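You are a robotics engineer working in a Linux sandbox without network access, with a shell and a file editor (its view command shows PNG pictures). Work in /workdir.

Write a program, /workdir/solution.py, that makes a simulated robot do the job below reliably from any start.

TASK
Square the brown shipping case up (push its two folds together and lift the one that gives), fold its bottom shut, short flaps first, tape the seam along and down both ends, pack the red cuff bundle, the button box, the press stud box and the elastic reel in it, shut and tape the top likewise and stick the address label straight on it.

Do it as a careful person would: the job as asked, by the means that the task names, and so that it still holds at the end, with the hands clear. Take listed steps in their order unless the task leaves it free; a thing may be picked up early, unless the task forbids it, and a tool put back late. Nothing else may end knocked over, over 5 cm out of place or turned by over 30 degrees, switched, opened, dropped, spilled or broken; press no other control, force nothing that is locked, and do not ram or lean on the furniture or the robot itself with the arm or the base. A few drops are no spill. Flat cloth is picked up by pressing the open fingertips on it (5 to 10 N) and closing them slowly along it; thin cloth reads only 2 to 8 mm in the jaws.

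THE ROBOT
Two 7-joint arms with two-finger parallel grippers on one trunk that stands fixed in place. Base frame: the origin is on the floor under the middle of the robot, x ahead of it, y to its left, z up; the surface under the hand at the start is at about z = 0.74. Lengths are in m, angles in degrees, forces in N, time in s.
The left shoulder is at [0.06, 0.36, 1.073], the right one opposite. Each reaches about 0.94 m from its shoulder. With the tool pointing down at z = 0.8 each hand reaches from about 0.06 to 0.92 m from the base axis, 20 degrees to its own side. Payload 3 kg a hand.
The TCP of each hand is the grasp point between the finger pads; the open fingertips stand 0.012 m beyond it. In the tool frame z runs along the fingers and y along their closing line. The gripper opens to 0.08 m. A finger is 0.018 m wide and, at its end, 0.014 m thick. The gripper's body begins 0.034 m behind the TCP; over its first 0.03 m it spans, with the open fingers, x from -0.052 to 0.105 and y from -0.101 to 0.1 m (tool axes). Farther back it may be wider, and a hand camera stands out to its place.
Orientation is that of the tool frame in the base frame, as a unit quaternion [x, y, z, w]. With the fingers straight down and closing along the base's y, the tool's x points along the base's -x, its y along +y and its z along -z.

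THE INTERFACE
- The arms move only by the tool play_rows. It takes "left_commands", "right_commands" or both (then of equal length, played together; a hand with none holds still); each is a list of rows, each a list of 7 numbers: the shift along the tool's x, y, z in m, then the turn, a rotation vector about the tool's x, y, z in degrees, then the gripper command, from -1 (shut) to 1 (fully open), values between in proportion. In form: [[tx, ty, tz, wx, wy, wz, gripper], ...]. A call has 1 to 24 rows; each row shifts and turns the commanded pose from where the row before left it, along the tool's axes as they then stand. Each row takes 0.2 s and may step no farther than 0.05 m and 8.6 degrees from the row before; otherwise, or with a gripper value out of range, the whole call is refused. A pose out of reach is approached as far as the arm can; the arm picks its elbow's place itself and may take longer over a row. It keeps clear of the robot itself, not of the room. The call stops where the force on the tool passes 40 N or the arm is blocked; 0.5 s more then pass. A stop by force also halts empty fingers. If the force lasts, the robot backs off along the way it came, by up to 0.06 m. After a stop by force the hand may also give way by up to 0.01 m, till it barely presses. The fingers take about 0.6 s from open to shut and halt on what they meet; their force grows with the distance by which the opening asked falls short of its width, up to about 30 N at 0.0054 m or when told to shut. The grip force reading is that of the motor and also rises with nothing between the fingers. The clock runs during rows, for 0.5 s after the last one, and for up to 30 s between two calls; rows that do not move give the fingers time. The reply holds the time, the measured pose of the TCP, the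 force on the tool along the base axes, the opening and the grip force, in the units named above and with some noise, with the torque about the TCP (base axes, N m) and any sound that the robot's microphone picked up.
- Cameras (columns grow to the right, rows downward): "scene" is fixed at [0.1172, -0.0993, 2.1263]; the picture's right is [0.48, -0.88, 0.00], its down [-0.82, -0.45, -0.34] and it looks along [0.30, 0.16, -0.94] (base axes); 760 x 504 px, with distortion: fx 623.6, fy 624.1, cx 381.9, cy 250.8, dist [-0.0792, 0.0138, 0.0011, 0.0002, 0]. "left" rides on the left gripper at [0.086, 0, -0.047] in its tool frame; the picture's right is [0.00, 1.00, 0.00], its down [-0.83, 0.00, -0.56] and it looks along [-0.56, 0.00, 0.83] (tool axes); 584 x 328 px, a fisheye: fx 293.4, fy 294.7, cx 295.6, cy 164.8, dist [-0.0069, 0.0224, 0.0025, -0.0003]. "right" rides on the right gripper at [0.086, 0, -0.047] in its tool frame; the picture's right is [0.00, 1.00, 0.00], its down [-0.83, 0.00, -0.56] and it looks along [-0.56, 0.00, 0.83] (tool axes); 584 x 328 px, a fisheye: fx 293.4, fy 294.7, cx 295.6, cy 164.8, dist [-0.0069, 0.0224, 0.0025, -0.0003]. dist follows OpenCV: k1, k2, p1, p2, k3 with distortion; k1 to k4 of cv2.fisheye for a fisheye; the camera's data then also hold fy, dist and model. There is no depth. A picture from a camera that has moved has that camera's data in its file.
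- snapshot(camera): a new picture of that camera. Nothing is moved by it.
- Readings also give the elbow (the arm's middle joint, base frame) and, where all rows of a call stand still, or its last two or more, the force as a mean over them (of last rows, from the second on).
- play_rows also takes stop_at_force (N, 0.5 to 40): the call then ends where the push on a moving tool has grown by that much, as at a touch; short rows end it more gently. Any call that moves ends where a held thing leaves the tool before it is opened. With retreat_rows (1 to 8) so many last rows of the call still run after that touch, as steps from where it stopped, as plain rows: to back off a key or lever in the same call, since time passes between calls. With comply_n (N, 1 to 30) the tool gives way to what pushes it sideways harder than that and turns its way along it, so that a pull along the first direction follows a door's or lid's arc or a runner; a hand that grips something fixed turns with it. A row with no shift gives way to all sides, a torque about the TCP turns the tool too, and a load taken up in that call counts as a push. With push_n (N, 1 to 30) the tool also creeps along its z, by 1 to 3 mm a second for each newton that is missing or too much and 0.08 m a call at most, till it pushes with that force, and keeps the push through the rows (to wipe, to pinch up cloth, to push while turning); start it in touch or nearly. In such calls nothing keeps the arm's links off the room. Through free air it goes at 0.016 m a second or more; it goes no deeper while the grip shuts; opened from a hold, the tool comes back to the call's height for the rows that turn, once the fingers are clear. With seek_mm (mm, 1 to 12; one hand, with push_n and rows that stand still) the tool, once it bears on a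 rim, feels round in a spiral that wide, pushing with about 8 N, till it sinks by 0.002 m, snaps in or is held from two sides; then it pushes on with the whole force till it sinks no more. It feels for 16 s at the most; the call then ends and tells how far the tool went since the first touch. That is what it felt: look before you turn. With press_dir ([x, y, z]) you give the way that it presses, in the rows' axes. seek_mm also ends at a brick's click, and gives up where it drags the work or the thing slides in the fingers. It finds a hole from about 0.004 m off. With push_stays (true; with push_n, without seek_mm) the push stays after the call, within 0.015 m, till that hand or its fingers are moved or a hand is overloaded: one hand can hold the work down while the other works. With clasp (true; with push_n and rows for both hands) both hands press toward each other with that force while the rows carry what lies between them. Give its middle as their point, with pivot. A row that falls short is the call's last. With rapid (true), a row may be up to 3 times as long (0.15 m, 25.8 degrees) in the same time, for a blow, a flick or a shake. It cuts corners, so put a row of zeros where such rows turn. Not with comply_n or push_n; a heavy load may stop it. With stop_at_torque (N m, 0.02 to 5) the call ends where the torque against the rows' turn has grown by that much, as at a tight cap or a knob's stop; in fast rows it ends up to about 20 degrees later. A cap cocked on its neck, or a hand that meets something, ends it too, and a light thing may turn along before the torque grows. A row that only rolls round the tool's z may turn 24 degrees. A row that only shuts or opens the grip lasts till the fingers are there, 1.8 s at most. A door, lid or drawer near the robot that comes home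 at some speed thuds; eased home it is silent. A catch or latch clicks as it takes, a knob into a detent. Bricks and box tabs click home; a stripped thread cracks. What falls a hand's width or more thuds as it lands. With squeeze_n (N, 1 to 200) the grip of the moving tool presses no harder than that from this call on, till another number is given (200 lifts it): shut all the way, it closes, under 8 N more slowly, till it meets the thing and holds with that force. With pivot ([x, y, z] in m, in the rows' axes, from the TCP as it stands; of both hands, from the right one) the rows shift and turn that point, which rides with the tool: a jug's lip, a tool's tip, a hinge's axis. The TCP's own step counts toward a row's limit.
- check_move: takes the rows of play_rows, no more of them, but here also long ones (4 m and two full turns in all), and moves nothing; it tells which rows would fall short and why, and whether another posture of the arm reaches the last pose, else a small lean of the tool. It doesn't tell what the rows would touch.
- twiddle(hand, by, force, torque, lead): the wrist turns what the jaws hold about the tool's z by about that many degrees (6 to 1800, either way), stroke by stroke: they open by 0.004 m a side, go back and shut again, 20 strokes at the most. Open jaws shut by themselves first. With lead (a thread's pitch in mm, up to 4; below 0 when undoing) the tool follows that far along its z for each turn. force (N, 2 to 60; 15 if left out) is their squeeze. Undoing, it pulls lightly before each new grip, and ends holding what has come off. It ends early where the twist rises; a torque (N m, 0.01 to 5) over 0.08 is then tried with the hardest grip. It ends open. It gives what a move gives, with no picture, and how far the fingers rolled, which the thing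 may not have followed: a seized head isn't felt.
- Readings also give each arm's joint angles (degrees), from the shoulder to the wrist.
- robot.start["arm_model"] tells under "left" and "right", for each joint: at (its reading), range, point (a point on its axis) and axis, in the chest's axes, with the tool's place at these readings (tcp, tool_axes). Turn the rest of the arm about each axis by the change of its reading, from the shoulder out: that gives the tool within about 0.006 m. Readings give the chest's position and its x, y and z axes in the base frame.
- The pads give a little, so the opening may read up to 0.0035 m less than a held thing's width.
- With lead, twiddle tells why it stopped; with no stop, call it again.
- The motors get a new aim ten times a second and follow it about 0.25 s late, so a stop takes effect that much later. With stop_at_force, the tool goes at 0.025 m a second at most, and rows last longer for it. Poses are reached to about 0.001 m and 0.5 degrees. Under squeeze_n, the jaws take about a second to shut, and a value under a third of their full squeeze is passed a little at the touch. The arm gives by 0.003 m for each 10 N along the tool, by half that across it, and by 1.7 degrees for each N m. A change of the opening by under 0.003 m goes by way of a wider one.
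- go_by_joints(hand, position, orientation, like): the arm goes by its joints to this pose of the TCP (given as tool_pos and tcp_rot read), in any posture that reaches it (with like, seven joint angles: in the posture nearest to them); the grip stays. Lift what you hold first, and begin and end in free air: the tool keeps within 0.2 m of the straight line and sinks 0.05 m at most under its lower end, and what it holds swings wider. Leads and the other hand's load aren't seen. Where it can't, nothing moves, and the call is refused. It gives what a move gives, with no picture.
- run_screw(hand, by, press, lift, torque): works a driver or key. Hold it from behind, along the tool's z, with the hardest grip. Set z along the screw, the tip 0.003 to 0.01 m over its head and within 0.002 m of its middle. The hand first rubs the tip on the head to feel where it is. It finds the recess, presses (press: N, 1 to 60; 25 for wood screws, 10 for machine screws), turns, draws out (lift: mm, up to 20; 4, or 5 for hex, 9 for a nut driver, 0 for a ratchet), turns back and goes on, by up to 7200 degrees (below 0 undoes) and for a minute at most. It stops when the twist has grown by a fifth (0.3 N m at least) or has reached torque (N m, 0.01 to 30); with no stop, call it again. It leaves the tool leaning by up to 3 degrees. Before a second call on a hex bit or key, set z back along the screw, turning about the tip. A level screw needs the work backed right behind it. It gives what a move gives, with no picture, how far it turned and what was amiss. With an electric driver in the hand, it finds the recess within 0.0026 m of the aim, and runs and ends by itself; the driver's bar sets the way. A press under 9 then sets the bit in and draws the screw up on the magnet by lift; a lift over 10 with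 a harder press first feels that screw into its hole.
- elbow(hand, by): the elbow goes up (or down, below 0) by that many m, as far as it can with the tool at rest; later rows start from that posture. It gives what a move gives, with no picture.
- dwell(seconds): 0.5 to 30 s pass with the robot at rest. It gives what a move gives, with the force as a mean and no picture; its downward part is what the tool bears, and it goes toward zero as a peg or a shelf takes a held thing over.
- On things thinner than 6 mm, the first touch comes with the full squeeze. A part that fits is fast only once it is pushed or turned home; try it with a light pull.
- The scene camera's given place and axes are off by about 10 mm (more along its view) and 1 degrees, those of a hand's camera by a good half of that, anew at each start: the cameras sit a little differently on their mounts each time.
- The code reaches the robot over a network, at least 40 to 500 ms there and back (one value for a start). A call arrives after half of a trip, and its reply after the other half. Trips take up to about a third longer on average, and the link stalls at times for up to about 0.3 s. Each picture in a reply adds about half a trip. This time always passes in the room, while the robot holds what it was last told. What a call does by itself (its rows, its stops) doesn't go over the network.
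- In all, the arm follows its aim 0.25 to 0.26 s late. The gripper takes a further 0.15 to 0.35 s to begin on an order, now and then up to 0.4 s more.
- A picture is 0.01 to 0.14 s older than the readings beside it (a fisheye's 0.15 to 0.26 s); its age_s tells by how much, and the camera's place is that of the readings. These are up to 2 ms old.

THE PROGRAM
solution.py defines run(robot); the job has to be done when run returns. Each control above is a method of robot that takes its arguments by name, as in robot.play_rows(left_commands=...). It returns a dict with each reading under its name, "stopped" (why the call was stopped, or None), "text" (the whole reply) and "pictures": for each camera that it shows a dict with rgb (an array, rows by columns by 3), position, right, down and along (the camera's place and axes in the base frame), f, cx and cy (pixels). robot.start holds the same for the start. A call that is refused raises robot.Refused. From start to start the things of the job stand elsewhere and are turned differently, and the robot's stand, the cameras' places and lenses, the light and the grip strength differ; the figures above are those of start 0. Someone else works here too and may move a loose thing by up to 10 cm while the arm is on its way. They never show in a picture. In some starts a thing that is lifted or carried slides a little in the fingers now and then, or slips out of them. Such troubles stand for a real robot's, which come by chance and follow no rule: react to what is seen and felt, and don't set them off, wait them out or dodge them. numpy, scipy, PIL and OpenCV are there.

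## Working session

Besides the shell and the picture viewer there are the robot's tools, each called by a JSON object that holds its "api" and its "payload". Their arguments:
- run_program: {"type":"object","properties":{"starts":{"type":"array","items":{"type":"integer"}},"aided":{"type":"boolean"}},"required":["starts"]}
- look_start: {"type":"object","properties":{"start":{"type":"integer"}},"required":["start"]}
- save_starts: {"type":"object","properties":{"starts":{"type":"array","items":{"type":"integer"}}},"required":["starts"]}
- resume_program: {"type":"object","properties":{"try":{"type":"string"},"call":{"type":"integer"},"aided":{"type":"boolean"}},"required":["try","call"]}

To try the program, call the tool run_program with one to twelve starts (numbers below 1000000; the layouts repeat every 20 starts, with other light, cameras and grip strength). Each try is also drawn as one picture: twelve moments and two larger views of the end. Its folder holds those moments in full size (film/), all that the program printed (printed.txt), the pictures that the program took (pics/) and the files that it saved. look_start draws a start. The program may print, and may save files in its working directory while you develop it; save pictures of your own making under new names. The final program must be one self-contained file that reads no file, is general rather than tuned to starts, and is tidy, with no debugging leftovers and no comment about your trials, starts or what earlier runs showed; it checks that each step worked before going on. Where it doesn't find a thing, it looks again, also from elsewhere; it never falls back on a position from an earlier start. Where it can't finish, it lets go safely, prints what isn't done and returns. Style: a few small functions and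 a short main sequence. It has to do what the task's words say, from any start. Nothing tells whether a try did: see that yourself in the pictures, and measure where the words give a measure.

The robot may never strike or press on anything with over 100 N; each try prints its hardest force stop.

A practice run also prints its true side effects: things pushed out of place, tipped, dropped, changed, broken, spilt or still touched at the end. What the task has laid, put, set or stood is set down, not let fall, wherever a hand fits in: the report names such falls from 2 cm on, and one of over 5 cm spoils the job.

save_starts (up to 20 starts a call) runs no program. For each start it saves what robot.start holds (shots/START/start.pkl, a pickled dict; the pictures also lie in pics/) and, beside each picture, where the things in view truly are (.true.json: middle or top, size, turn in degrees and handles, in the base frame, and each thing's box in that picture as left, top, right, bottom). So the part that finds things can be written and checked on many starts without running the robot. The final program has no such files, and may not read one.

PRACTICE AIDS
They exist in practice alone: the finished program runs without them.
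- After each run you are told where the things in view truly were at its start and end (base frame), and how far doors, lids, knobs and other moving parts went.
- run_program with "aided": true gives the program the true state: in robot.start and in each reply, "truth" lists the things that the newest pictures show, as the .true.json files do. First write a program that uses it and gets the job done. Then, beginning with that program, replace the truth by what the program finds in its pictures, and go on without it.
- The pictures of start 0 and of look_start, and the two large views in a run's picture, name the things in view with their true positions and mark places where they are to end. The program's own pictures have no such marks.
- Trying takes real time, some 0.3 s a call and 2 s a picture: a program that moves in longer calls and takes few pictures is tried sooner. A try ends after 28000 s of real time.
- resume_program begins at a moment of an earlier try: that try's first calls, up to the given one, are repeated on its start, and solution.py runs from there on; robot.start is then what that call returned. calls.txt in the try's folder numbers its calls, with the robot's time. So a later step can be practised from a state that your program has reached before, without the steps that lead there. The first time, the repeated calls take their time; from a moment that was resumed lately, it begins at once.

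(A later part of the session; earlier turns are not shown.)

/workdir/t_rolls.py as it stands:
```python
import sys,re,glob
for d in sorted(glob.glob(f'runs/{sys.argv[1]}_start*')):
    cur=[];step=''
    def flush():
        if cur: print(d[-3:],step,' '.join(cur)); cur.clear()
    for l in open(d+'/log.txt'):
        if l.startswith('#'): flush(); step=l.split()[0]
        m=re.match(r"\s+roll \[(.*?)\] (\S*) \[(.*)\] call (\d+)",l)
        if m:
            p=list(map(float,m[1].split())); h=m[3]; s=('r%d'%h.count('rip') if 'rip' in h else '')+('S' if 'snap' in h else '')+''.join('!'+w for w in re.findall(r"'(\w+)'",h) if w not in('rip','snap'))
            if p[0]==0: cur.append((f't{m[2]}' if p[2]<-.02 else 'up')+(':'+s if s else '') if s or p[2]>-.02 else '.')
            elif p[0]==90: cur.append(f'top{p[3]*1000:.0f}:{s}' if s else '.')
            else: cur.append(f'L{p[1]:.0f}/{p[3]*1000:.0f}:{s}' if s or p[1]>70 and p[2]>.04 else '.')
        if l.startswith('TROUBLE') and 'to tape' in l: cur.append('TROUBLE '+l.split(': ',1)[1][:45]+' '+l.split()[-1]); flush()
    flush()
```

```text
truly, at the start (base frame, m): brown shipping case middle [0.509, -0.11, 0.742], turned -73.0 degrees; red cuff bundle middle [0.613, 0.259, 0.762], turned -4.0 degrees; brown shipping case inside top [0.467, -0.123, 0.818], turned -73.0 degrees; button box middle [0.599, 0.132, 0.762], turned 80.0 degrees; press stud box middle [0.684, 0.122, 0.764], turned 88.0 degrees; elastic reel middle [0.7, 0.256, 0.766], turned -6.0 degrees; address label middle [0.798, -0.282, 0.815], turned -110.0 degrees; grey trims tray middle [0.649, 0.197, 0.748], turned -6.0 degrees; brown shipping case back wall middle [0.553, -0.253, 0.751], turned to 178.0 degrees (shut 90.0, open 0.0); brown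 shipping case back top flap middle [0.638, -0.227, 0.751], turned to 0.0 degrees (shut 90.0, open 0.0); brown shipping case back bottom flap middle [0.468, -0.279, 0.751], turned to 0.0 degrees (shut 90.0, open 0.0); brown shipping case front top flap middle [0.594, -0.084, 0.742], turned to 0.0 degrees (shut 90.0, open 0.0); brown shipping case left wall middle [0.499, -0.076, 0.748], turned to 2.0 degrees (shut 90.0, open 0.0); brown shipping case front bottom flap middle [0.424, -0.136, 0.742], turned to 0.0 degrees (shut 90.0, open 0.0); label feeder middle [0.822, -0.291, 0.777], turned -110.0 degrees; brown shipping case left top flap middle [0.58, -0.052, 0.748], turned to 0.0 degrees (shut 90.0, open 0.0)
truly, at the end (base frame, m): brown shipping case middle [0.576, -0.156, 0.792], turned -165.0 degrees; address label middle [0.542, -0.049, 0.845], turned -76.0 degrees; red tape gun middle [0.572, -0.556, 0.769], turned -2.0 degrees; brown shipping case front top flap middle [0.566, -0.119, 0.843], turned to 90.1 degrees (shut 90.0, open 0.0); brown shipping case right top flap middle [0.485, -0.102, 0.839], turned to 89.8 degrees (shut 90.0, open 0.0)
truly, parts that move: brown shipping case back wall turns from 90 (shut) to 0 (open) degrees: 178 at the start, 45 to 178 on the way, 90.1 at the end; brown shipping case back top flap turns from 90 (shut) to 0 (open) degrees: 0 at the start, -116.4 to 90.3 on the way, 90.1 at the end; brown shipping case back bottom flap turns from 90 (shut) to 0 (open) degrees: 0 at the start, -103.4 to 90.3 on the way, 90 at the end; brown shipping case front top flap turns from 90 (shut) to 0 (open) degrees: 0 at the start, -116.1 to 90.3 on the way, 90.1 at the end; brown shipping case left wall turns from 90 (shut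) to 0 (open) degrees: 2 at the start, 2 to 135 on the way, 89.9 at the end; brown shipping case front bottom flap turns from 90 (shut) to 0 (open) degrees: 0 at the start, -105.2 to 90.3 on the way, 90 at the end; brown shipping case left top flap turns from 90 (shut) to 0 (open) degrees: 0 at the start, -111.1 to 136.4 on the way, 89.8 at the end; brown shipping case left bottom flap turns from 90 (shut) to 0 (open) degrees: 0 at the start, 0 to 142.6 on the way, 89.7 at the end
Trying to tape the bottom: stopped in row 8 (right hand): the held thing left the tool; the commanded pose is now the measured one
Trying to pack the elastic reel: stopped in row 7 (left hand): the held thing left the tool; the commanded pose is now the measured one
Trying to pack the elastic reel: the elastic reel is not where I saw it
The case is packed, taped and labelled.

start 82: the program ran to its end; ended at 1297 s after 594 calls; force stops 0; side effects: none; picture: runs/053_start82/film.png
truly, at the start (base frame, m): brown shipping case middle [0.454, 0.087, 0.742], turned -54.0 degrees; red cuff bundle middle [0.48, 0.381, 0.762], turned 73.0 degrees; brown shipping case inside top [0.418, 0.061, 0.818], turned -54.0 degrees; button box middle [0.602, 0.34, 0.762], turned 157.0 degrees; press stud box middle [0.629, 0.421, 0.764], turned 165.0 degrees; elastic reel middle [0.501, 0.465, 0.766], turned 71.0 degrees; address label middle [0.713, -0.165, 0.815], turned -55.0 degrees; grey trims tray middle [0.549, 0.402, 0.748], turned 71.0 degrees; brown shipping case back bottom flap middle [0.47, -0.087, 0.751], turned to 0.0 degrees (shut 90.0, open 0.0); brown shipping case front bottom flap middle [0.382, 0.035, 0.742], turned to 0.0 degrees (shut 90.0, open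 0.0); brown shipping case left bottom flap middle [0.365, 0.066, 0.748], turned to 0.0 degrees (shut 90.0, open 0.0); brown shipping case left top flap middle [0.502, 0.165, 0.748], turned to 0.0 degrees (shut 90.0, open 0.0); brown shipping case back wall middle [0.542, -0.034, 0.751], turned to 178.0 degrees (shut 90.0, open 0.0); brown shipping case left wall middle [0.434, 0.115, 0.748], turned to 2.0 degrees (shut 90.0, open 0.0); brown shipping case front top flap middle [0.526, 0.139, 0.742], turned to 0.0 degrees (shut 90.0, open 0.0); brown shipping case back top flap middle [0.614, 0.018, 0.751], turned to 0.0 degrees (shut 90.0, open 0.0)
truly, at the end (base frame, m): brown shipping case middle [0.527, 0.073, 0.792], turned 15.0 degrees; address label middle [0.546, 0.037, 0.845], turned -74.0 degrees; red tape gun middle [0.529, -0.361, 0.769], turned 8.0 degrees; grey trims tray middle [0.549, 0.402, 0.748], turned 71.0 degrees
truly, parts that move: brown shipping case back bottom flap turns from 90 (shut) to 0 (open) degrees: 0 at the start, -103.8 to 90.3 on the way, 90 at the end; brown shipping case front bottom flap turns from 90 (shut) to 0 (open) degrees: 0 at the start, -105.8 to 90.3 on the way, 90 at the end; brown shipping case left bottom flap turns from 90 (shut) to 0 (open) degrees: 0 at the start, 0 to 139 on the way, 89.7 at the end; brown shipping case left top flap turns from 90 (shut) to 0 (open) degrees: 0 at the start, -110.5 to 136.4 on the way, 90 at the end; brown shipping case back wall turns from 90 (shut) to 0 (open) degrees: 178 at the start, 45 to 178 on the way, 90.1 at the end; brown shipping case left wall turns from 90 (shut) to 0 (open) degrees: 2 at the start, 2 to 135 on the way, 89.9 at the end; brown shipping case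 front top flap turns from 90 (shut) to 0 (open) degrees: 0 at the start, -116.6 to 90.3 on the way, 90.3 at the end; brown shipping case back top flap turns from 90 (shut) to 0 (open) degrees: 0 at the start, -113 to 90.3 on the way, 89.8 at the end
Trying to pack the button box: stopped in row 8 (left hand): the held thing left the tool; the commanded pose is now the measured one
The case is packed, taped and labelled.

start 92: the program ran to its end; ended at 1348 s after 526 calls; force stops 0; side effects: none; picture: runs/053_start92/film.png
truly, at the start (base frame, m): brown shipping case middle [0.557, 0.01, 0.742], turned -53.0 degrees; red cuff bundle middle [0.651, 0.502, 0.762], turned -79.0 degrees; brown shipping case inside top [0.522, -0.017, 0.818], turned -53.0 degrees; button box middle [0.524, 0.482, 0.762], turned 5.0 degrees; press stud box middle [0.537, 0.398, 0.764], turned 13.0 degrees; elastic reel middle [0.671, 0.418, 0.766], turned -81.0 degrees; address label middle [0.826, -0.197, 0.815], turned -55.0 degrees; brown shipping case left bottom flap middle [0.469, -0.013, 0.748], turned to 0.0 degrees (shut 90.0, open 0.0); brown shipping case front bottom flap middle [0.487, -0.044, 0.742], turned to 0.0 degrees (shut 90.0, open 0.0); brown shipping case left wall middle [0.536, 0.038, 0.748], turned to 2.0 degrees (shut 90.0, open 0.0); grey trims tray middle [0.6, 0.451, 0.748], turned -81.0 degrees; brown shipping case back bottom flap middle [0.577, -0.163, 0.751], turned to 0.0 degrees (shut 90.0, open 0.0); brown shipping case back wall middle [0.648, -0.109, 0.751], turned to 178.0 degrees (shut 90.0, open 0.0); brown shipping case left top flap middle [0.604, 0.089, 0.748], turned to 0.0 degrees (shut 90.0, open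 0.0); brown shipping case front top flap middle [0.628, 0.064, 0.742], turned to 0.0 degrees (shut 90.0, open 0.0); brown shipping case back top flap middle [0.719, -0.056, 0.751], turned to 0.0 degrees (shut 90.0, open 0.0)
truly, at the end (base frame, m): brown shipping case middle [0.587, 0.172, 0.792], turned 15.0 degrees; address label middle [0.603, 0.135, 0.845], turned -75.0 degrees; red tape gun middle [0.643, -0.376, 0.769], turned -8.0 degrees; grey trims tray middle [0.6, 0.451, 0.748], turned -81.0 degrees; brown shipping case front top flap middle [0.597, 0.135, 0.843], turned to 90.2 degrees (shut 90.0, open 0.0)
truly, parts that move: brown shipping case left bottom flap turns from 90 (shut) to 0 (open) degrees: 0 at the start, 0 to 140.7 on the way, 89.7 at the end; brown shipping case front bottom flap turns from 90 (shut) to 0 (open) degrees: 0 at the start, -103.2 to 90.3 on the way, 90 at the end; brown shipping case left wall turns from 90 (shut) to 0 (open) degrees: 2 at the start, 2 to 135 on the way, 89.9 at the end; brown shipping case back bottom flap turns from 90 (shut) to 0 (open) degrees: 0 at the start, -104.8 to 90.3 on the way, 90 at the end; brown shipping case back wall turns from 90 (shut) to 0 (open) degrees: 178 at the start, 45 to 178 on the way, 90.1 at the end; brown shipping case left top flap turns from 90 (shut) to 0 (open) degrees: 0 at the start, -112.8 to 136.4 on the way, 89.9 at the end; brown shipping case front top flap turns from 90 (shut) to 0 (open) degrees: 0 at the start, -118.2 to 90.3 on the way, 90.2 at the end; brown shipping case back top flap turns from 90 (shut) to 0 (open) degrees: 0 at the start, -113.6 to 90.3 on the way, 89.8 at the end
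The case is packed, taped and labelled.

start 93: the program ran to its end; ended at 1229 s after 573 calls; force stops 0; side effects: none; picture: runs/053_start93/film.png
truly, at the start (base frame, m): brown shipping case middle [0.603, -0.003, 0.742], turned -72.0 degrees; red cuff bundle middle [0.703, 0.307, 0.762], turned -95.0 degrees; brown shipping case inside top [0.56, -0.017, 0.818], turned -72.0 degrees; button box middle [0.576, 0.323, 0.762], turned -11.0 degrees; press stud box middle [0.565, 0.238, 0.764], turned -3.0 degrees; elastic reel middle [0.699, 0.22, 0.766], turned -97.0 degrees; address label middle [0.916, -0.2, 0.815], turned -56.0 degrees; brown shipping case back bottom flap middle [0.564, -0.173, 0.751], turned to 0.0 degrees (shut 90.0, open 0.0); brown shipping case back wall middle [0.648, -0.146, 0.751], turned to 178.0 degrees (shut 90.0, open 0.0); brown shipping case front bottom flap middle [0.518, -0.03, 0.742], turned to 0.0 degrees (shut 90.0, open 0.0); brown shipping case back top flap middle [0.733, -0.119, 0.751], turned to 0.0 degrees (shut 90.0, open 0.0); brown shipping case left bottom flap middle [0.511, 0.004, 0.748], turned to 0.0 degrees (shut 90.0, open 0.0); red tape gun middle [0.676, -0.349, 0.769], turned 9.0 degrees; brown shipping case left wall middle [0.592, 0.03, 0.748], turned to 2.0 degrees (shut 90.0, open 0.0); brown shipping case front top flap middle [0.688, 0.024, 0.742], turned to 0.0 degrees (shut 90.0, open 0.0); brown shipping case left top flap middle [0.673, 0.056, 0.748], turned to 0.0 degrees (shut 90.0, open 0.0)
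truly, at the end (base frame, m): brown shipping case middle [0.591, 0.095, 0.792], turned 15.0 degrees; address label middle [0.611, 0.055, 0.845], turned -75.0 degrees; red tape gun middle [0.676, -0.35, 0.769], turned 10.0 degrees; grey trims tray middle [0.64, 0.272, 0.748], turned -97.0 degrees
truly, parts that move: brown shipping case back bottom flap turns from 90 (shut) to 0 (open) degrees: 0 at the start, -104.1 to 90.3 on the way, 90 at the end; brown shipping case back wall turns from 90 (shut) to 0 (open) degrees: 178 at the start, 50.2 to 178 on the way, 90.1 at the end; brown shipping case front bottom flap turns from 90 (shut) to 0 (open) degrees: 0 at the start, -103.5 to 90.3 on the way, 90 at the end; brown shipping case back top flap turns from 90 (shut) to 0 (open) degrees: 0 at the start, -116.2 to 90.3 on the way, 89.9 at the end; brown shipping case left bottom flap turns from 90 (shut) to 0 (open) degrees: 0 at the start, 0 to 139.2 on the way, 89.7 at the end; brown shipping case left wall turns from 90 (shut) to 0 (open) degrees: 2 at the start, 2 to 129.8 on the way, 89.9 at the end; brown shipping case front top flap turns from 90 (shut) to 0 (open) degrees: 0 at the start, -113.5 to 90.3 on the way, 90.1 at the end; brown shipping case left top flap turns from 90 (shut) to 0 (open) degrees: 0 at the start, -111 to 136.3 on the way, 89.8 at the end
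The case is packed, taped and labelled.

start 80: the program ran to its end; ended at 1146 s after 540 calls; force stops 0; side effects: none; picture: runs/053_start80/film.png
truly, at the start (base frame, m): brown shipping case middle [0.533, 0.014, 0.742], turned -86.0 degrees; red cuff bundle middle [0.605, 0.292, 0.762], turned -173.0 degrees; brown shipping case inside top [0.488, 0.01, 0.818], turned -86.0 degrees; button box middle [0.593, 0.42, 0.762], turned -89.0 degrees; press stud box middle [0.509, 0.412, 0.764], turned -81.0 degrees; elastic reel middle [0.52, 0.277, 0.766], turned -175.0 degrees; address label middle [0.751, -0.3, 0.815], turned -90.0 degrees; brown shipping case back bottom flap middle [0.454, -0.142, 0.751], turned to 0.0 degrees (shut 90.0, open 0.0); brown shipping case back wall middle [0.543, -0.136, 0.751], turned to 178.0 degrees (shut 90.0, open 0.0); brown shipping case front bottom flap middle [0.444, 0.007, 0.742], turned to 0.0 degrees (shut 90.0, open 0.0); brown shipping case left bottom flap middle [0.445, 0.043, 0.748], turned to 0.0 degrees (shut 90.0, open 0.0); brown shipping case left wall middle [0.53, 0.049, 0.748], turned to 2.0 degrees (shut 90.0, open 0.0); brown shipping case back top flap middle [0.632, -0.13, 0.751], turned to 0.0 degrees (shut 90.0, open 0.0); brown shipping case front top flap middle [0.621, 0.02, 0.742], turned to 0.0 degrees (shut 90.0, open 0.0); brown shipping case left top flap middle [0.615, 0.055, 0.748], turned to 0.0 degrees (shut 90.0, open 0.0); grey trims tray middle [0.558, 0.346, 0.748], turned -175.0 degrees
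truly, at the end (base frame, m): brown shipping case middle [0.564, 0.114, 0.792], turned 15.0 degrees; address label middle [0.586, 0.079, 0.845], turned -74.0 degrees; red tape gun middle [0.548, -0.467, 0.769], turned 0.0 degrees; grey trims tray middle [0.558, 0.346, 0.748], turned -175.0 degrees
truly, parts that move: brown shipping case back bottom flap turns from 90 (shut) to 0 (open) degrees: 0 at the start, -103.5 to 90.3 on the way, 90 at the end; brown shipping case back wall turns from 90 (shut) to 0 (open) degrees: 178 at the start, 45 to 178 on the way, 90.1 at the end; brown shipping case front bottom flap turns from 90 (shut) to 0 (open) degrees: 0 at the start, -105.7 to 90.3 on the way, 90 at the end; brown shipping case left bottom flap turns from 90 (shut) to 0 (open) degrees: 0 at the start, 0 to 141.7 on the way, 89.7 at the end; brown shipping case left wall turns from 90 (shut) to 0 (open) degrees: 2 at the start, 2 to 135 on the way, 89.9 at the end; brown shipping case back top flap turns from 90 (shut) to 0 (open) degrees: 0 at the start, -120.9 to 90.3 on the way, 89.9 at the end; brown shipping case front top flap turns from 90 (shut) to 0 (open) degrees: 0 at the start, -112.4 to 90.3 on the way, 90.3 at the end; brown shipping case left top flap turns from 90 (shut) to 0 (open) degrees: 0 at the start, -110.2 to 136.4 on the way, 89.9 at the end
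The case is packed, taped and labelled.

start 81: the program ran to its end; ended at 1183 s after 558 calls; force stops 1, the hardest at 40 N; side effects: none; picture: runs/053_start81/film.png
truly, at the start (base frame, m): brown shipping case middle [0.525, 0.005, 0.742], turned -76.0 degrees; red cuff bundle middle [0.641, 0.262, 0.762], turned -172.0 degrees; brown shipping case inside top [0.482, -0.005, 0.818], turned -76.0 degrees; button box middle [0.628, 0.39, 0.762], turned -88.0 degrees; press stud box middle [0.544, 0.381, 0.764], turned -80.0 degrees; elastic reel middle [0.556, 0.247, 0.766], turned -174.0 degrees; address label middle [0.794, -0.236, 0.815], turned -77.0 degrees; brown shipping case back wall middle [0.561, -0.14, 0.751], turned to 178.0 degrees (shut 90.0, open 0.0); brown shipping case back bottom flap middle [0.474, -0.162, 0.751], turned to 0.0 degrees (shut 90.0, open 0.0); brown shipping case back top flap middle [0.647, -0.119, 0.751], turned to 0.0 degrees (shut 90.0, open 0.0); grey trims tray middle [0.593, 0.316, 0.748], turned -174.0 degrees; brown shipping case front bottom flap middle [0.439, -0.016, 0.742], turned to 0.0 degrees (shut 90.0, open 0.0); brown shipping case left wall middle [0.517, 0.039, 0.748], turned to 2.0 degrees (shut 90.0, open 0.0); brown shipping case front top flap middle [0.611, 0.026, 0.742], turned to 0.0 degrees (shut 90.0, open 0.0); brown shipping case left bottom flap middle [0.434, 0.019, 0.748], turned to 0.0 degrees (shut 90.0, open 0.0); brown shipping case left top flap middle [0.599, 0.06, 0.748], turned to 0.0 degrees (shut 90.0, open 0.0)
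truly, at the end (base frame, m): brown shipping case middle [0.575, 0.115, 0.792], turned 15.0 degrees; address label middle [0.596, 0.079, 0.845], turned -75.0 degrees; red tape gun middle [0.57, -0.435, 0.769], turned 22.0 degrees; grey trims tray middle [0.593, 0.316, 0.748], turned -174.0 degrees
truly, parts that move: brown shipping case back wall turns from 90 (shut) to 0 (open) degrees: 178 at the start, 45 to 178 on the way, 90.1 at the end; brown shipping case back bottom flap turns from 90 (shut) to 0 (open) degrees: 0 at the start, -102.7 to 90.3 on the way, 90 at the end; brown shipping case back top flap turns from 90 (shut) to 0 (open) degrees: 0 at the start, -114.7 to 90.3 on the way, 89.9 at the end; brown shipping case front bottom flap turns from 90 (shut) to 0 (open) degrees: 0 at the start, -105.6 to 90.3 on the way, 90 at the end; brown shipping case left wall turns from 90 (shut) to 0 (open) degrees: 2 at the start, 2 to 135 on the way, 89.9 at the end; brown shipping case front top flap turns from 90 (shut) to 0 (open) degrees: 0 at the start, -118 to 90.3 on the way, 90.2 at the end; brown shipping case left bottom flap turns from 90 (shut) to 0 (open) degrees: 0 at the start, 0 to 141.4 on the way, 89.7 at the end; brown shipping case left top flap turns from 90 (shut) to 0 (open) degrees: 0 at the start, -112.7 to 136.4 on the way, 89.9 at the end
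The case is packed, taped and labelled.
```

```bash
cd /workdir; cp -r src src_053; for s in 84 85 87 90 91 97 98 82 92 93 80 81; do echo "== $s"; grep -E "TROUBLE|REFUSED" runs/053_start$s/log.txt | sed -e 's/Trying to //' -e 's/; the commanded pose is now the measured one//' -e 's/(the readings are from after the stop)//' | cut -c1-230; done; python t_rolls.py 053
```

```text
== 84
== 85
TROUBLE pack the red cuff bundle: the red cuff bundle is not where I saw it ['pack:1520', 'pick:1491', 'confirm:949'] call 302
  REFUSED 335 go_by_joints it found no way there; nothing moved left [ 0.5  -0.01  1.11] [ 49.  26.  -3.  76. -15. 109.  19.] [-5.8, -33.6, 0.0, 145.9, 24.1, 78.0, 62.5]
  REFUSED 337 go_by_joints it found no way there; nothing moved left [ 0.5  -0.01  1.11] [ 49.  26.  -3.  76. -15. 109.  19.] [-1.5, -20.6, -5.4, 130.0, -2.1, 70.5, -5.9]
TROUBLE pack the red cuff bundle: a pose was out of reach ['pack:1521', 'swing:545', 'go:482', 'move:478'] call 338
TROUBLE pack the red cuff bundle: stopped in row 6 (left hand): the force on the tool passed its limit at 40 N  ['pack:1520', 'pick:1490', 'go:482', 'move:478'] call 368
== 87
TROUBLE tape the bottom: stopped in row 8 (right hand): the held thing left the tool ['tape:1363', 'tape_seam:1384', 'take_gun:1343', 'go:482', 'move:478'] call 166
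TROUBLE pack the button box: a pose was out of reach ['pack:1529', 'release:1510', 'by:496', 'go:482', 'move:478'] call 383
  REFUSED 582 go_by_joints it found no way there; nothing moved right [ 0.51 -0.12  1.11] [ -23.  -22.   39.  136. -120.   -9.   42.] [-14.6, 6.9, 16.3, 117.4, -17.6, 22.1, -67.7]
  REFUSED 584 go_by_joints it found no way there; nothing moved right [ 0.51 -0.12  1.11] [ -23.  -22.   39.  136. -120.   -9.   42.] [-2.9, -20.8, -4.4, 130.4, -1.7, 70.0, -6.4]
TROUBLE stick the address label on: a pose was out of reach ['label:1551', 'go:482', 'move:478'] call 587
  REFUSED 596 go_by_joints it found no way there; nothing moved right [ 0.51 -0.12  1.11] [ -23.  -22.   39.  136. -120.   -9.   42.] [-2.9, -20.6, -4.4, 130.0, -1.6, 70.5, -6.5]
  REFUSED 598 go_by_joints it found no way there; nothing moved right [ 0.51 -0.12  1.11] [ -23.  -22.   39.  136. -120.   -9.   42.] [-2.9, -20.6, -4.4, 130.0, -1.6, 70.5, -6.5]
TROUBLE stick the address label on: a pose was out of reach ['label:1551', 'go:482', 'move:478'] call 601
  REFUSED 610 go_by_joints it found no way there; nothing moved right [ 0.51 -0.12  1.11] [ -22.  -22.   39.  137. -120.   -9.   42.] [-2.9, -20.6, -4.3, 130.1, -1.7, 70.5, -6.4]
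  REFUSED 612 go_by_joints it found no way there; nothing moved right [ 0.51 -0.12  1.11] [ -22.  -22.   39.  137. -120.   -9.   42.] [-2.9, -20.6, -4.3, 130.1, -1.7, 70.5, -6.5]
TROUBLE stick the address label on: a pose was out of reach ['label:1551', 'go:482', 'move:478'] call 615
== 90
== 91
TROUBLE tape the bottom: stopped in row 1 (right hand): the force on the tool passed its limit at 40 N  ['tape:1363', 'tape_seam:1384', 'take_gun:1341', 'jaws:489', 'go:482', 'move:478'] call 152
TROUBLE tape the bottom: stopped in row 1 (right hand): the force on the tool passed its limit at 40 N  ['tape:1363', 'tape_seam:1384', 'take_gun:1341', 'jaws:489', 'go:482', 'move:478'] call 196
== 97
TROUBLE pack the red cuff bundle: the red cuff bundle is not where I saw it ['pack:1520', 'pick:1491', 'confirm:949'] call 295
  REFUSED 328 go_by_joints it found no way there; nothing moved left [0.57 0.05 1.11] [ 44.  25.  -6.  78. -19. 104.   8.] [-17.7, -26.3, -2.9, 138.3, 17.7, 84.8, 46.2]
  REFUSED 330 go_by_joints it found no way there; nothing moved left [0.57 0.05 1.11] [ 44.  25.  -6.  78. -19. 104.   8.] [-3.2, -20.5, -4.0, 130.0, -1.7, 70.6, -6.3]
TROUBLE pack the red cuff bundle: a pose was out of reach ['pack:1521', 'swing:545', 'go:482', 'move:478'] call 331
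TROUBLE pack the red cuff bundle: a pose was out of reach ['recover:1605', 'let_go:1070', 'by:496', 'go:482', 'move:478'] call 332
== 98
TROUBLE tape the bottom: stopped in row 8 (right hand): the held thing left the tool ['tape:1363', 'tape_seam:1384', 'take_gun:1343', 'go:482', 'move:478'] call 178
TROUBLE pack the elastic reel: stopped in row 7 (left hand): the held thing left the tool ['pack:1520', 'pick:1497', 'go:482', 'move:478'] call 415
TROUBLE pack the elastic reel: the elastic reel is not where I saw it ['pack:1520', 'pick:1491', 'confirm:949'] call 442
  REFUSED 475 go_by_joints it found no way there; nothing moved left [ 0.52 -0.13  1.11] [ 84.  20. -48.  97.  42.  65.  97.] [-64.2, 20.4, 78.6, 114.1, -25.1, 38.8, -174.7]
  REFUSED 477 go_by_joints it found no way there; nothing moved left [ 0.52 -0.13  1.11] [ 84.  20. -48.  97.  42.  65.  97.] [-3.1, -20.5, -4.1, 130.0, -1.6, 70.6, -6.5]
== 82
TROUBLE pack the button box: stopped in row 8 (left hand): the held thing left the tool ['pack:1520', 'pick:1497', 'go:482', 'move:478'] call 337
== 92
== 93
== 80
== 81
  REFUSED 358 go_by_joints it found no way there; nothing moved left [ 0.58 -0.06  1.11] [   9.    9.   31.  111.   -6.   36. -180.] [-77.3, -61.9, 63.8, 132.1, 77.3, 85.9, 95.4]
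t80 #3 . t1.5:r1 . up:r1 up . top-8:r2 top-8:r5 . . L82/-13:r1 L82/-13: L82/-13: . L43/-13:S .
t80 #11 . t1.5:r1 . up:r1 up . top-4:r2 top-4:r4 . . L82/-10:r2S L50/-9:r1 . L42/-13:S .
t81 #3 . t1.5:r1 . up:r1 up . top-9:r2 top-9:r5 . . L82/-11:r1 L82/-11: L82/-11: . L43/-11:S .
t81 #11 . t1.5:r1 . up:r1 up . top-9:r2 top-9:r5 . . L82/-12:r2S L50/-11:r1 L43/-12:S .
t82 #3 . t1.5:r1 . up:r1 up . top-5:r2 top-5:r5 . . L82/-7:r1 L82/-7: L82/-7: . . L42/-10:S .
t82 #11 t0:r1 . up:r1 up . top-9:r2 top-9:r5 . . L82/-11:r2S L50/-10:r1 L43/-11:S .
t84 #3 . . t3:r1 . up:r1 up . top-4:r2 top-4:r5 . . L82/-5:r1 L82/-5: L82/-5: . . L42/-8:S .
t84 #11 . t1.5:r1 . up:r1 up . top-9:r2 top-9:r5 . . L82/-8:r2S . . L42/-11:S .
t85 #3 . t1.5:r1 . up:r1 up . top-5:r2 top-5:r5 . . L82/-10:r1 L82/-10: L82/-10: . . L42/-13:S .
t87 #3 TROUBLE stopped in row 8 (right hand): the held thing 166
t87 #3 . t1.5:r1 . up:r1 up . top-5:r2 top-5:r5 . . L82/-8:r1 L82/-8: L82/-8: . . . . . . . .
t87 #11 . t1.5:r1 . up:r1 up . top-6:r2 top-6:r5 . . L82/-6:r2S L50/-5:r1 . L42/-9:S .
t90 #3 . . t3:r1 . up:r1 up . top-6:r2 top-6:r4 . . L82/-0:r1 L82/-0: L82/-0: . . L42/-3:S .
t90 #11 . . t3:r1 . up:r1 up . top-5:r2 top-5:r5 . . L82/-4:r2S . . L42/-7:S .
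t91 #3 TROUBLE stopped in row 1 (right hand): the force on t 152
t91 #3 TROUBLE stopped in row 1 (right hand): the force on t 196
t91 #3 . t1.5:r1 . up:r1 up . top-6:r2 top-6:r5 . . L82/-11:r1 L82/-11: L82/-11: . . . . . . . .
t91 #11 t0:r1 . up:r1 up . top-6:r2 top-6:r5 . . L82/-9:r2S L50/-8:r1 . . L41/-15:S .
t92 #3 . t1.5:r1 . up:r1 up . top-7:r2 top-7:r5 . . L82/-10:r1 L82/-10: L82/-10: . . L42/-13:S .
t92 #11 . t1.5:r1 . up:r1 up . top-5:r2 top-5:r5 . . L82/-8:r2S L50/-7:r1 . . L41/-14:S .
t93 #3 . t1.5:r1 . up:r1 up . top-6:r2 top-6:r4 . . L82/-10:r1 L82/-10: L82/-10: . . . . . . . .
t93 #11 . t1.5:r1 . up:r1 up . top-9:r2 top-9:r5 . . L82/-10:r2S L50/-9:r1 . . L41/-16:S .
t97 #3 . t1.5:r1 . up:r1 up . top-9:r2 top-9:r5 . . L82/-11:r1 L82/-11: L82/-11: . . L42/-14:S .
t98 #3 TROUBLE stopped in row 8 (right hand): the held thing 178
t98 #3 . . t3:r1 . up:r1 up . top-5:r2 top-5:r5 . . L82/-5:r1 L82/-5: L82/-5: . . . . . . . .
t98 #11 . t1.5:r1 . up:r1 up . top-8:r2 top-8:r5 . . L82/-8:r2S L50/-7:r1 . L42/-11:S .
```

```bash
cd /workdir && for s in 85 97; do echo == $s; sed -n '/#5/,$p' runs/053_start$s/log.txt | grep -vE "fit measure|edges" | cut -c1-190; done
```

```text
== 85
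#5 open the top (call 261, t 594)
  best of 732: [ 0.51  -0.135 60.   ] -5 cpu 5
  best of 27: [ 0.51  -0.115 60.   ] -4 cpu 2
  best of 27: [ 0.52  -0.115 60.   ] 1 cpu 3
  best of 27: [ 0.52  -0.115 60.   ] 1 cpu 2
  best of 16: ('right', 180, 180, 0) 13 cpu 0
  case [ 0.5208 -0.1155 59.75  ] skew 90 flaps 0 2 moved 1 err [ 1.1335 -1.9436] -0.2 |  baw=90.2 babof=89.9
  case [ 0.5206 -0.1157 59.75  ] skew 90 flaps 1 -62 moved 0 err [ 0.4048 -1.0663] -0.2 |  ftf=-70.3 batf=-70.1 rw=89.8 rbof=89.7 lbof=89.7
  case [ 0.5208 -0.115  59.25  ] skew 91 flaps -60 -67 moved 1 err [ 0.2414 -1.3836] -0.8 |  ltf=-62.7 rtf=-62.2 batf=-69.9 ftf=-70.1 lw=89.8 lbof=89.7 rbof=89.7
#6 pack the red cuff bundle (call 298, t 703)
  best of 2: 180 -7 cpu 0
  refit red cuff bundle tint 0.61 [ 0.0021  0.0175 -8.5   ]
TROUBLE Trying to pack the red cuff bundle: the red cuff bundle is not where I saw it ['pack:1520', 'pick:1491', 'confirm:949'] call 302
  case [ 0.5206 -0.115  59.375 ] skew 91 flaps -60 -66 moved 0 err [ 0.111 -1.169] -0.6 |  ltf=-62.7 rtf=-62.2 batf=-69.9 ftf=-70.1 lw=89.8 lbof=89.7 rbof=89.7
  best of 2: 180 -8 cpu 0
  refit red cuff bundle tint 0.60 [ 0.0006  0.0017 -1.    ]
  REFUSED 335 go_by_joints it found no way there; nothing moved left [ 0.5  -0.01  1.11] [ 49.  26.  -3.  76. -15. 109.  19.] [-5.8, -33.6, 0.0, 145.9, 24.1, 78.0, 62.5]
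  REFUSED 337 go_by_joints it found no way there; nothing moved left [ 0.5  -0.01  1.11] [ 49.  26.  -3.  76. -15. 109.  19.] [-1.5, -20.6, -5.4, 130.0, -2.1, 70.5, -5.9]
TROUBLE Trying to pack the red cuff bundle: a pose was out of reach ['pack:1521', 'swing:545', 'go:482', 'move:478'] call 338
  case [ 0.5203 -0.1152 59.5   ] skew 91 flaps -60 -66 moved 0 err [-0.2338 -1.0807] -0.5 | 
  best of 2: 180 -72 cpu 0
TROUBLE Trying to pack the red cuff bundle: stopped in row 6 (left hand): the force on the tool passed its limit at 40 N (the readings are from after the stop); the commanded pose is now the
SAID Not done: pack the red cuff bundle, pack the button box, pack the press stud box, pack the elastic reel, fold the top shut, tape the top, stick the address label on  call 372
end 372 843.6 grip 0.0 26.9
== 97
#5 open the top (call 254, t 549)
  best of 732: [ 0.538  -0.0209 60.    ] 3 cpu 4
  best of 27: [ 0.538  -0.0209 60.    ] 3 cpu 1
  best of 27: [ 0.538  -0.0109 56.25  ] 3 cpu 0
  best of 27: [ 0.538  -0.0109 56.25  ] 3 cpu 0
  best of 16: ('right', 180, 180, 0) 14 cpu 0
  case [ 0.541  -0.0109 55.875 ] skew 90 flaps -1 1 moved 3 err [-0.9912 -1.8797] -0.1 |  baw=90.2 fbof=90.1
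  case [ 0.5444 -0.0085 55.875 ] skew 90 flaps -0 -63 moved 4 err [ 1.2203 -0.9095] -0.1 |  batf=-69.5 ftf=-69.6 lw=89.8 lbof=89.8 rbof=89.8
  case [ 0.5439 -0.008  55.25  ] skew 91 flaps -61 -67 moved 1 err [ 0.6602 -0.0745] -0.8 |  ltf=-62.1 rtf=-62.6 ftf=-69.5 batf=-69.4 lw=89.8 lbof=89.7 rbof=89.7
#6 pack the red cuff bundle (call 291, t 642)
  best of 2: 180 -5 cpu 0
  refit red cuff bundle tint 0.62 [  0.0051   0.017  -11.125 ]
TROUBLE Trying to pack the red cuff bundle: the red cuff bundle is not where I saw it ['pack:1520', 'pick:1491', 'confirm:949'] call 295
  case [ 0.5439 -0.0085 55.375 ] skew 91 flaps -61 -67 moved 1 err [ 0.2486 -0.36  ] -0.6 |  ltf=-62.1 rtf=-62.6 ftf=-69.5 batf=-69.4 lw=89.8 lbof=89.7 rbof=89.7
  best of 2: 180 -7 cpu 0
  refit red cuff bundle tint 0.59 [0.0005 0.0002 0.625 ]
  REFUSED 328 go_by_joints it found no way there; nothing moved left [0.57 0.05 1.11] [ 44.  25.  -6.  78. -19. 104.   8.] [-17.7, -26.3, -2.9, 138.3, 17.7, 84.8, 46.2]
  REFUSED 330 go_by_joints it found no way there; nothing moved left [0.57 0.05 1.11] [ 44.  25.  -6.  78. -19. 104.   8.] [-3.2, -20.5, -4.0, 130.0, -1.7, 70.6, -6.3]
TROUBLE Trying to pack the red cuff bundle: a pose was out of reach ['pack:1521', 'swing:545', 'go:482', 'move:478'] call 331
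TROUBLE Trying to pack the red cuff bundle: a pose was out of reach ['recover:1605', 'let_go:1070', 'by:496', 'go:482', 'move:478'] call 332
SAID Not done: pack the red cuff bundle, pack the button box, pack the press stud box, pack the elastic reel, fold the top shut, tape the top, stick the address label on  call 333
end 333 705.4 grip 40.6 31.2
```

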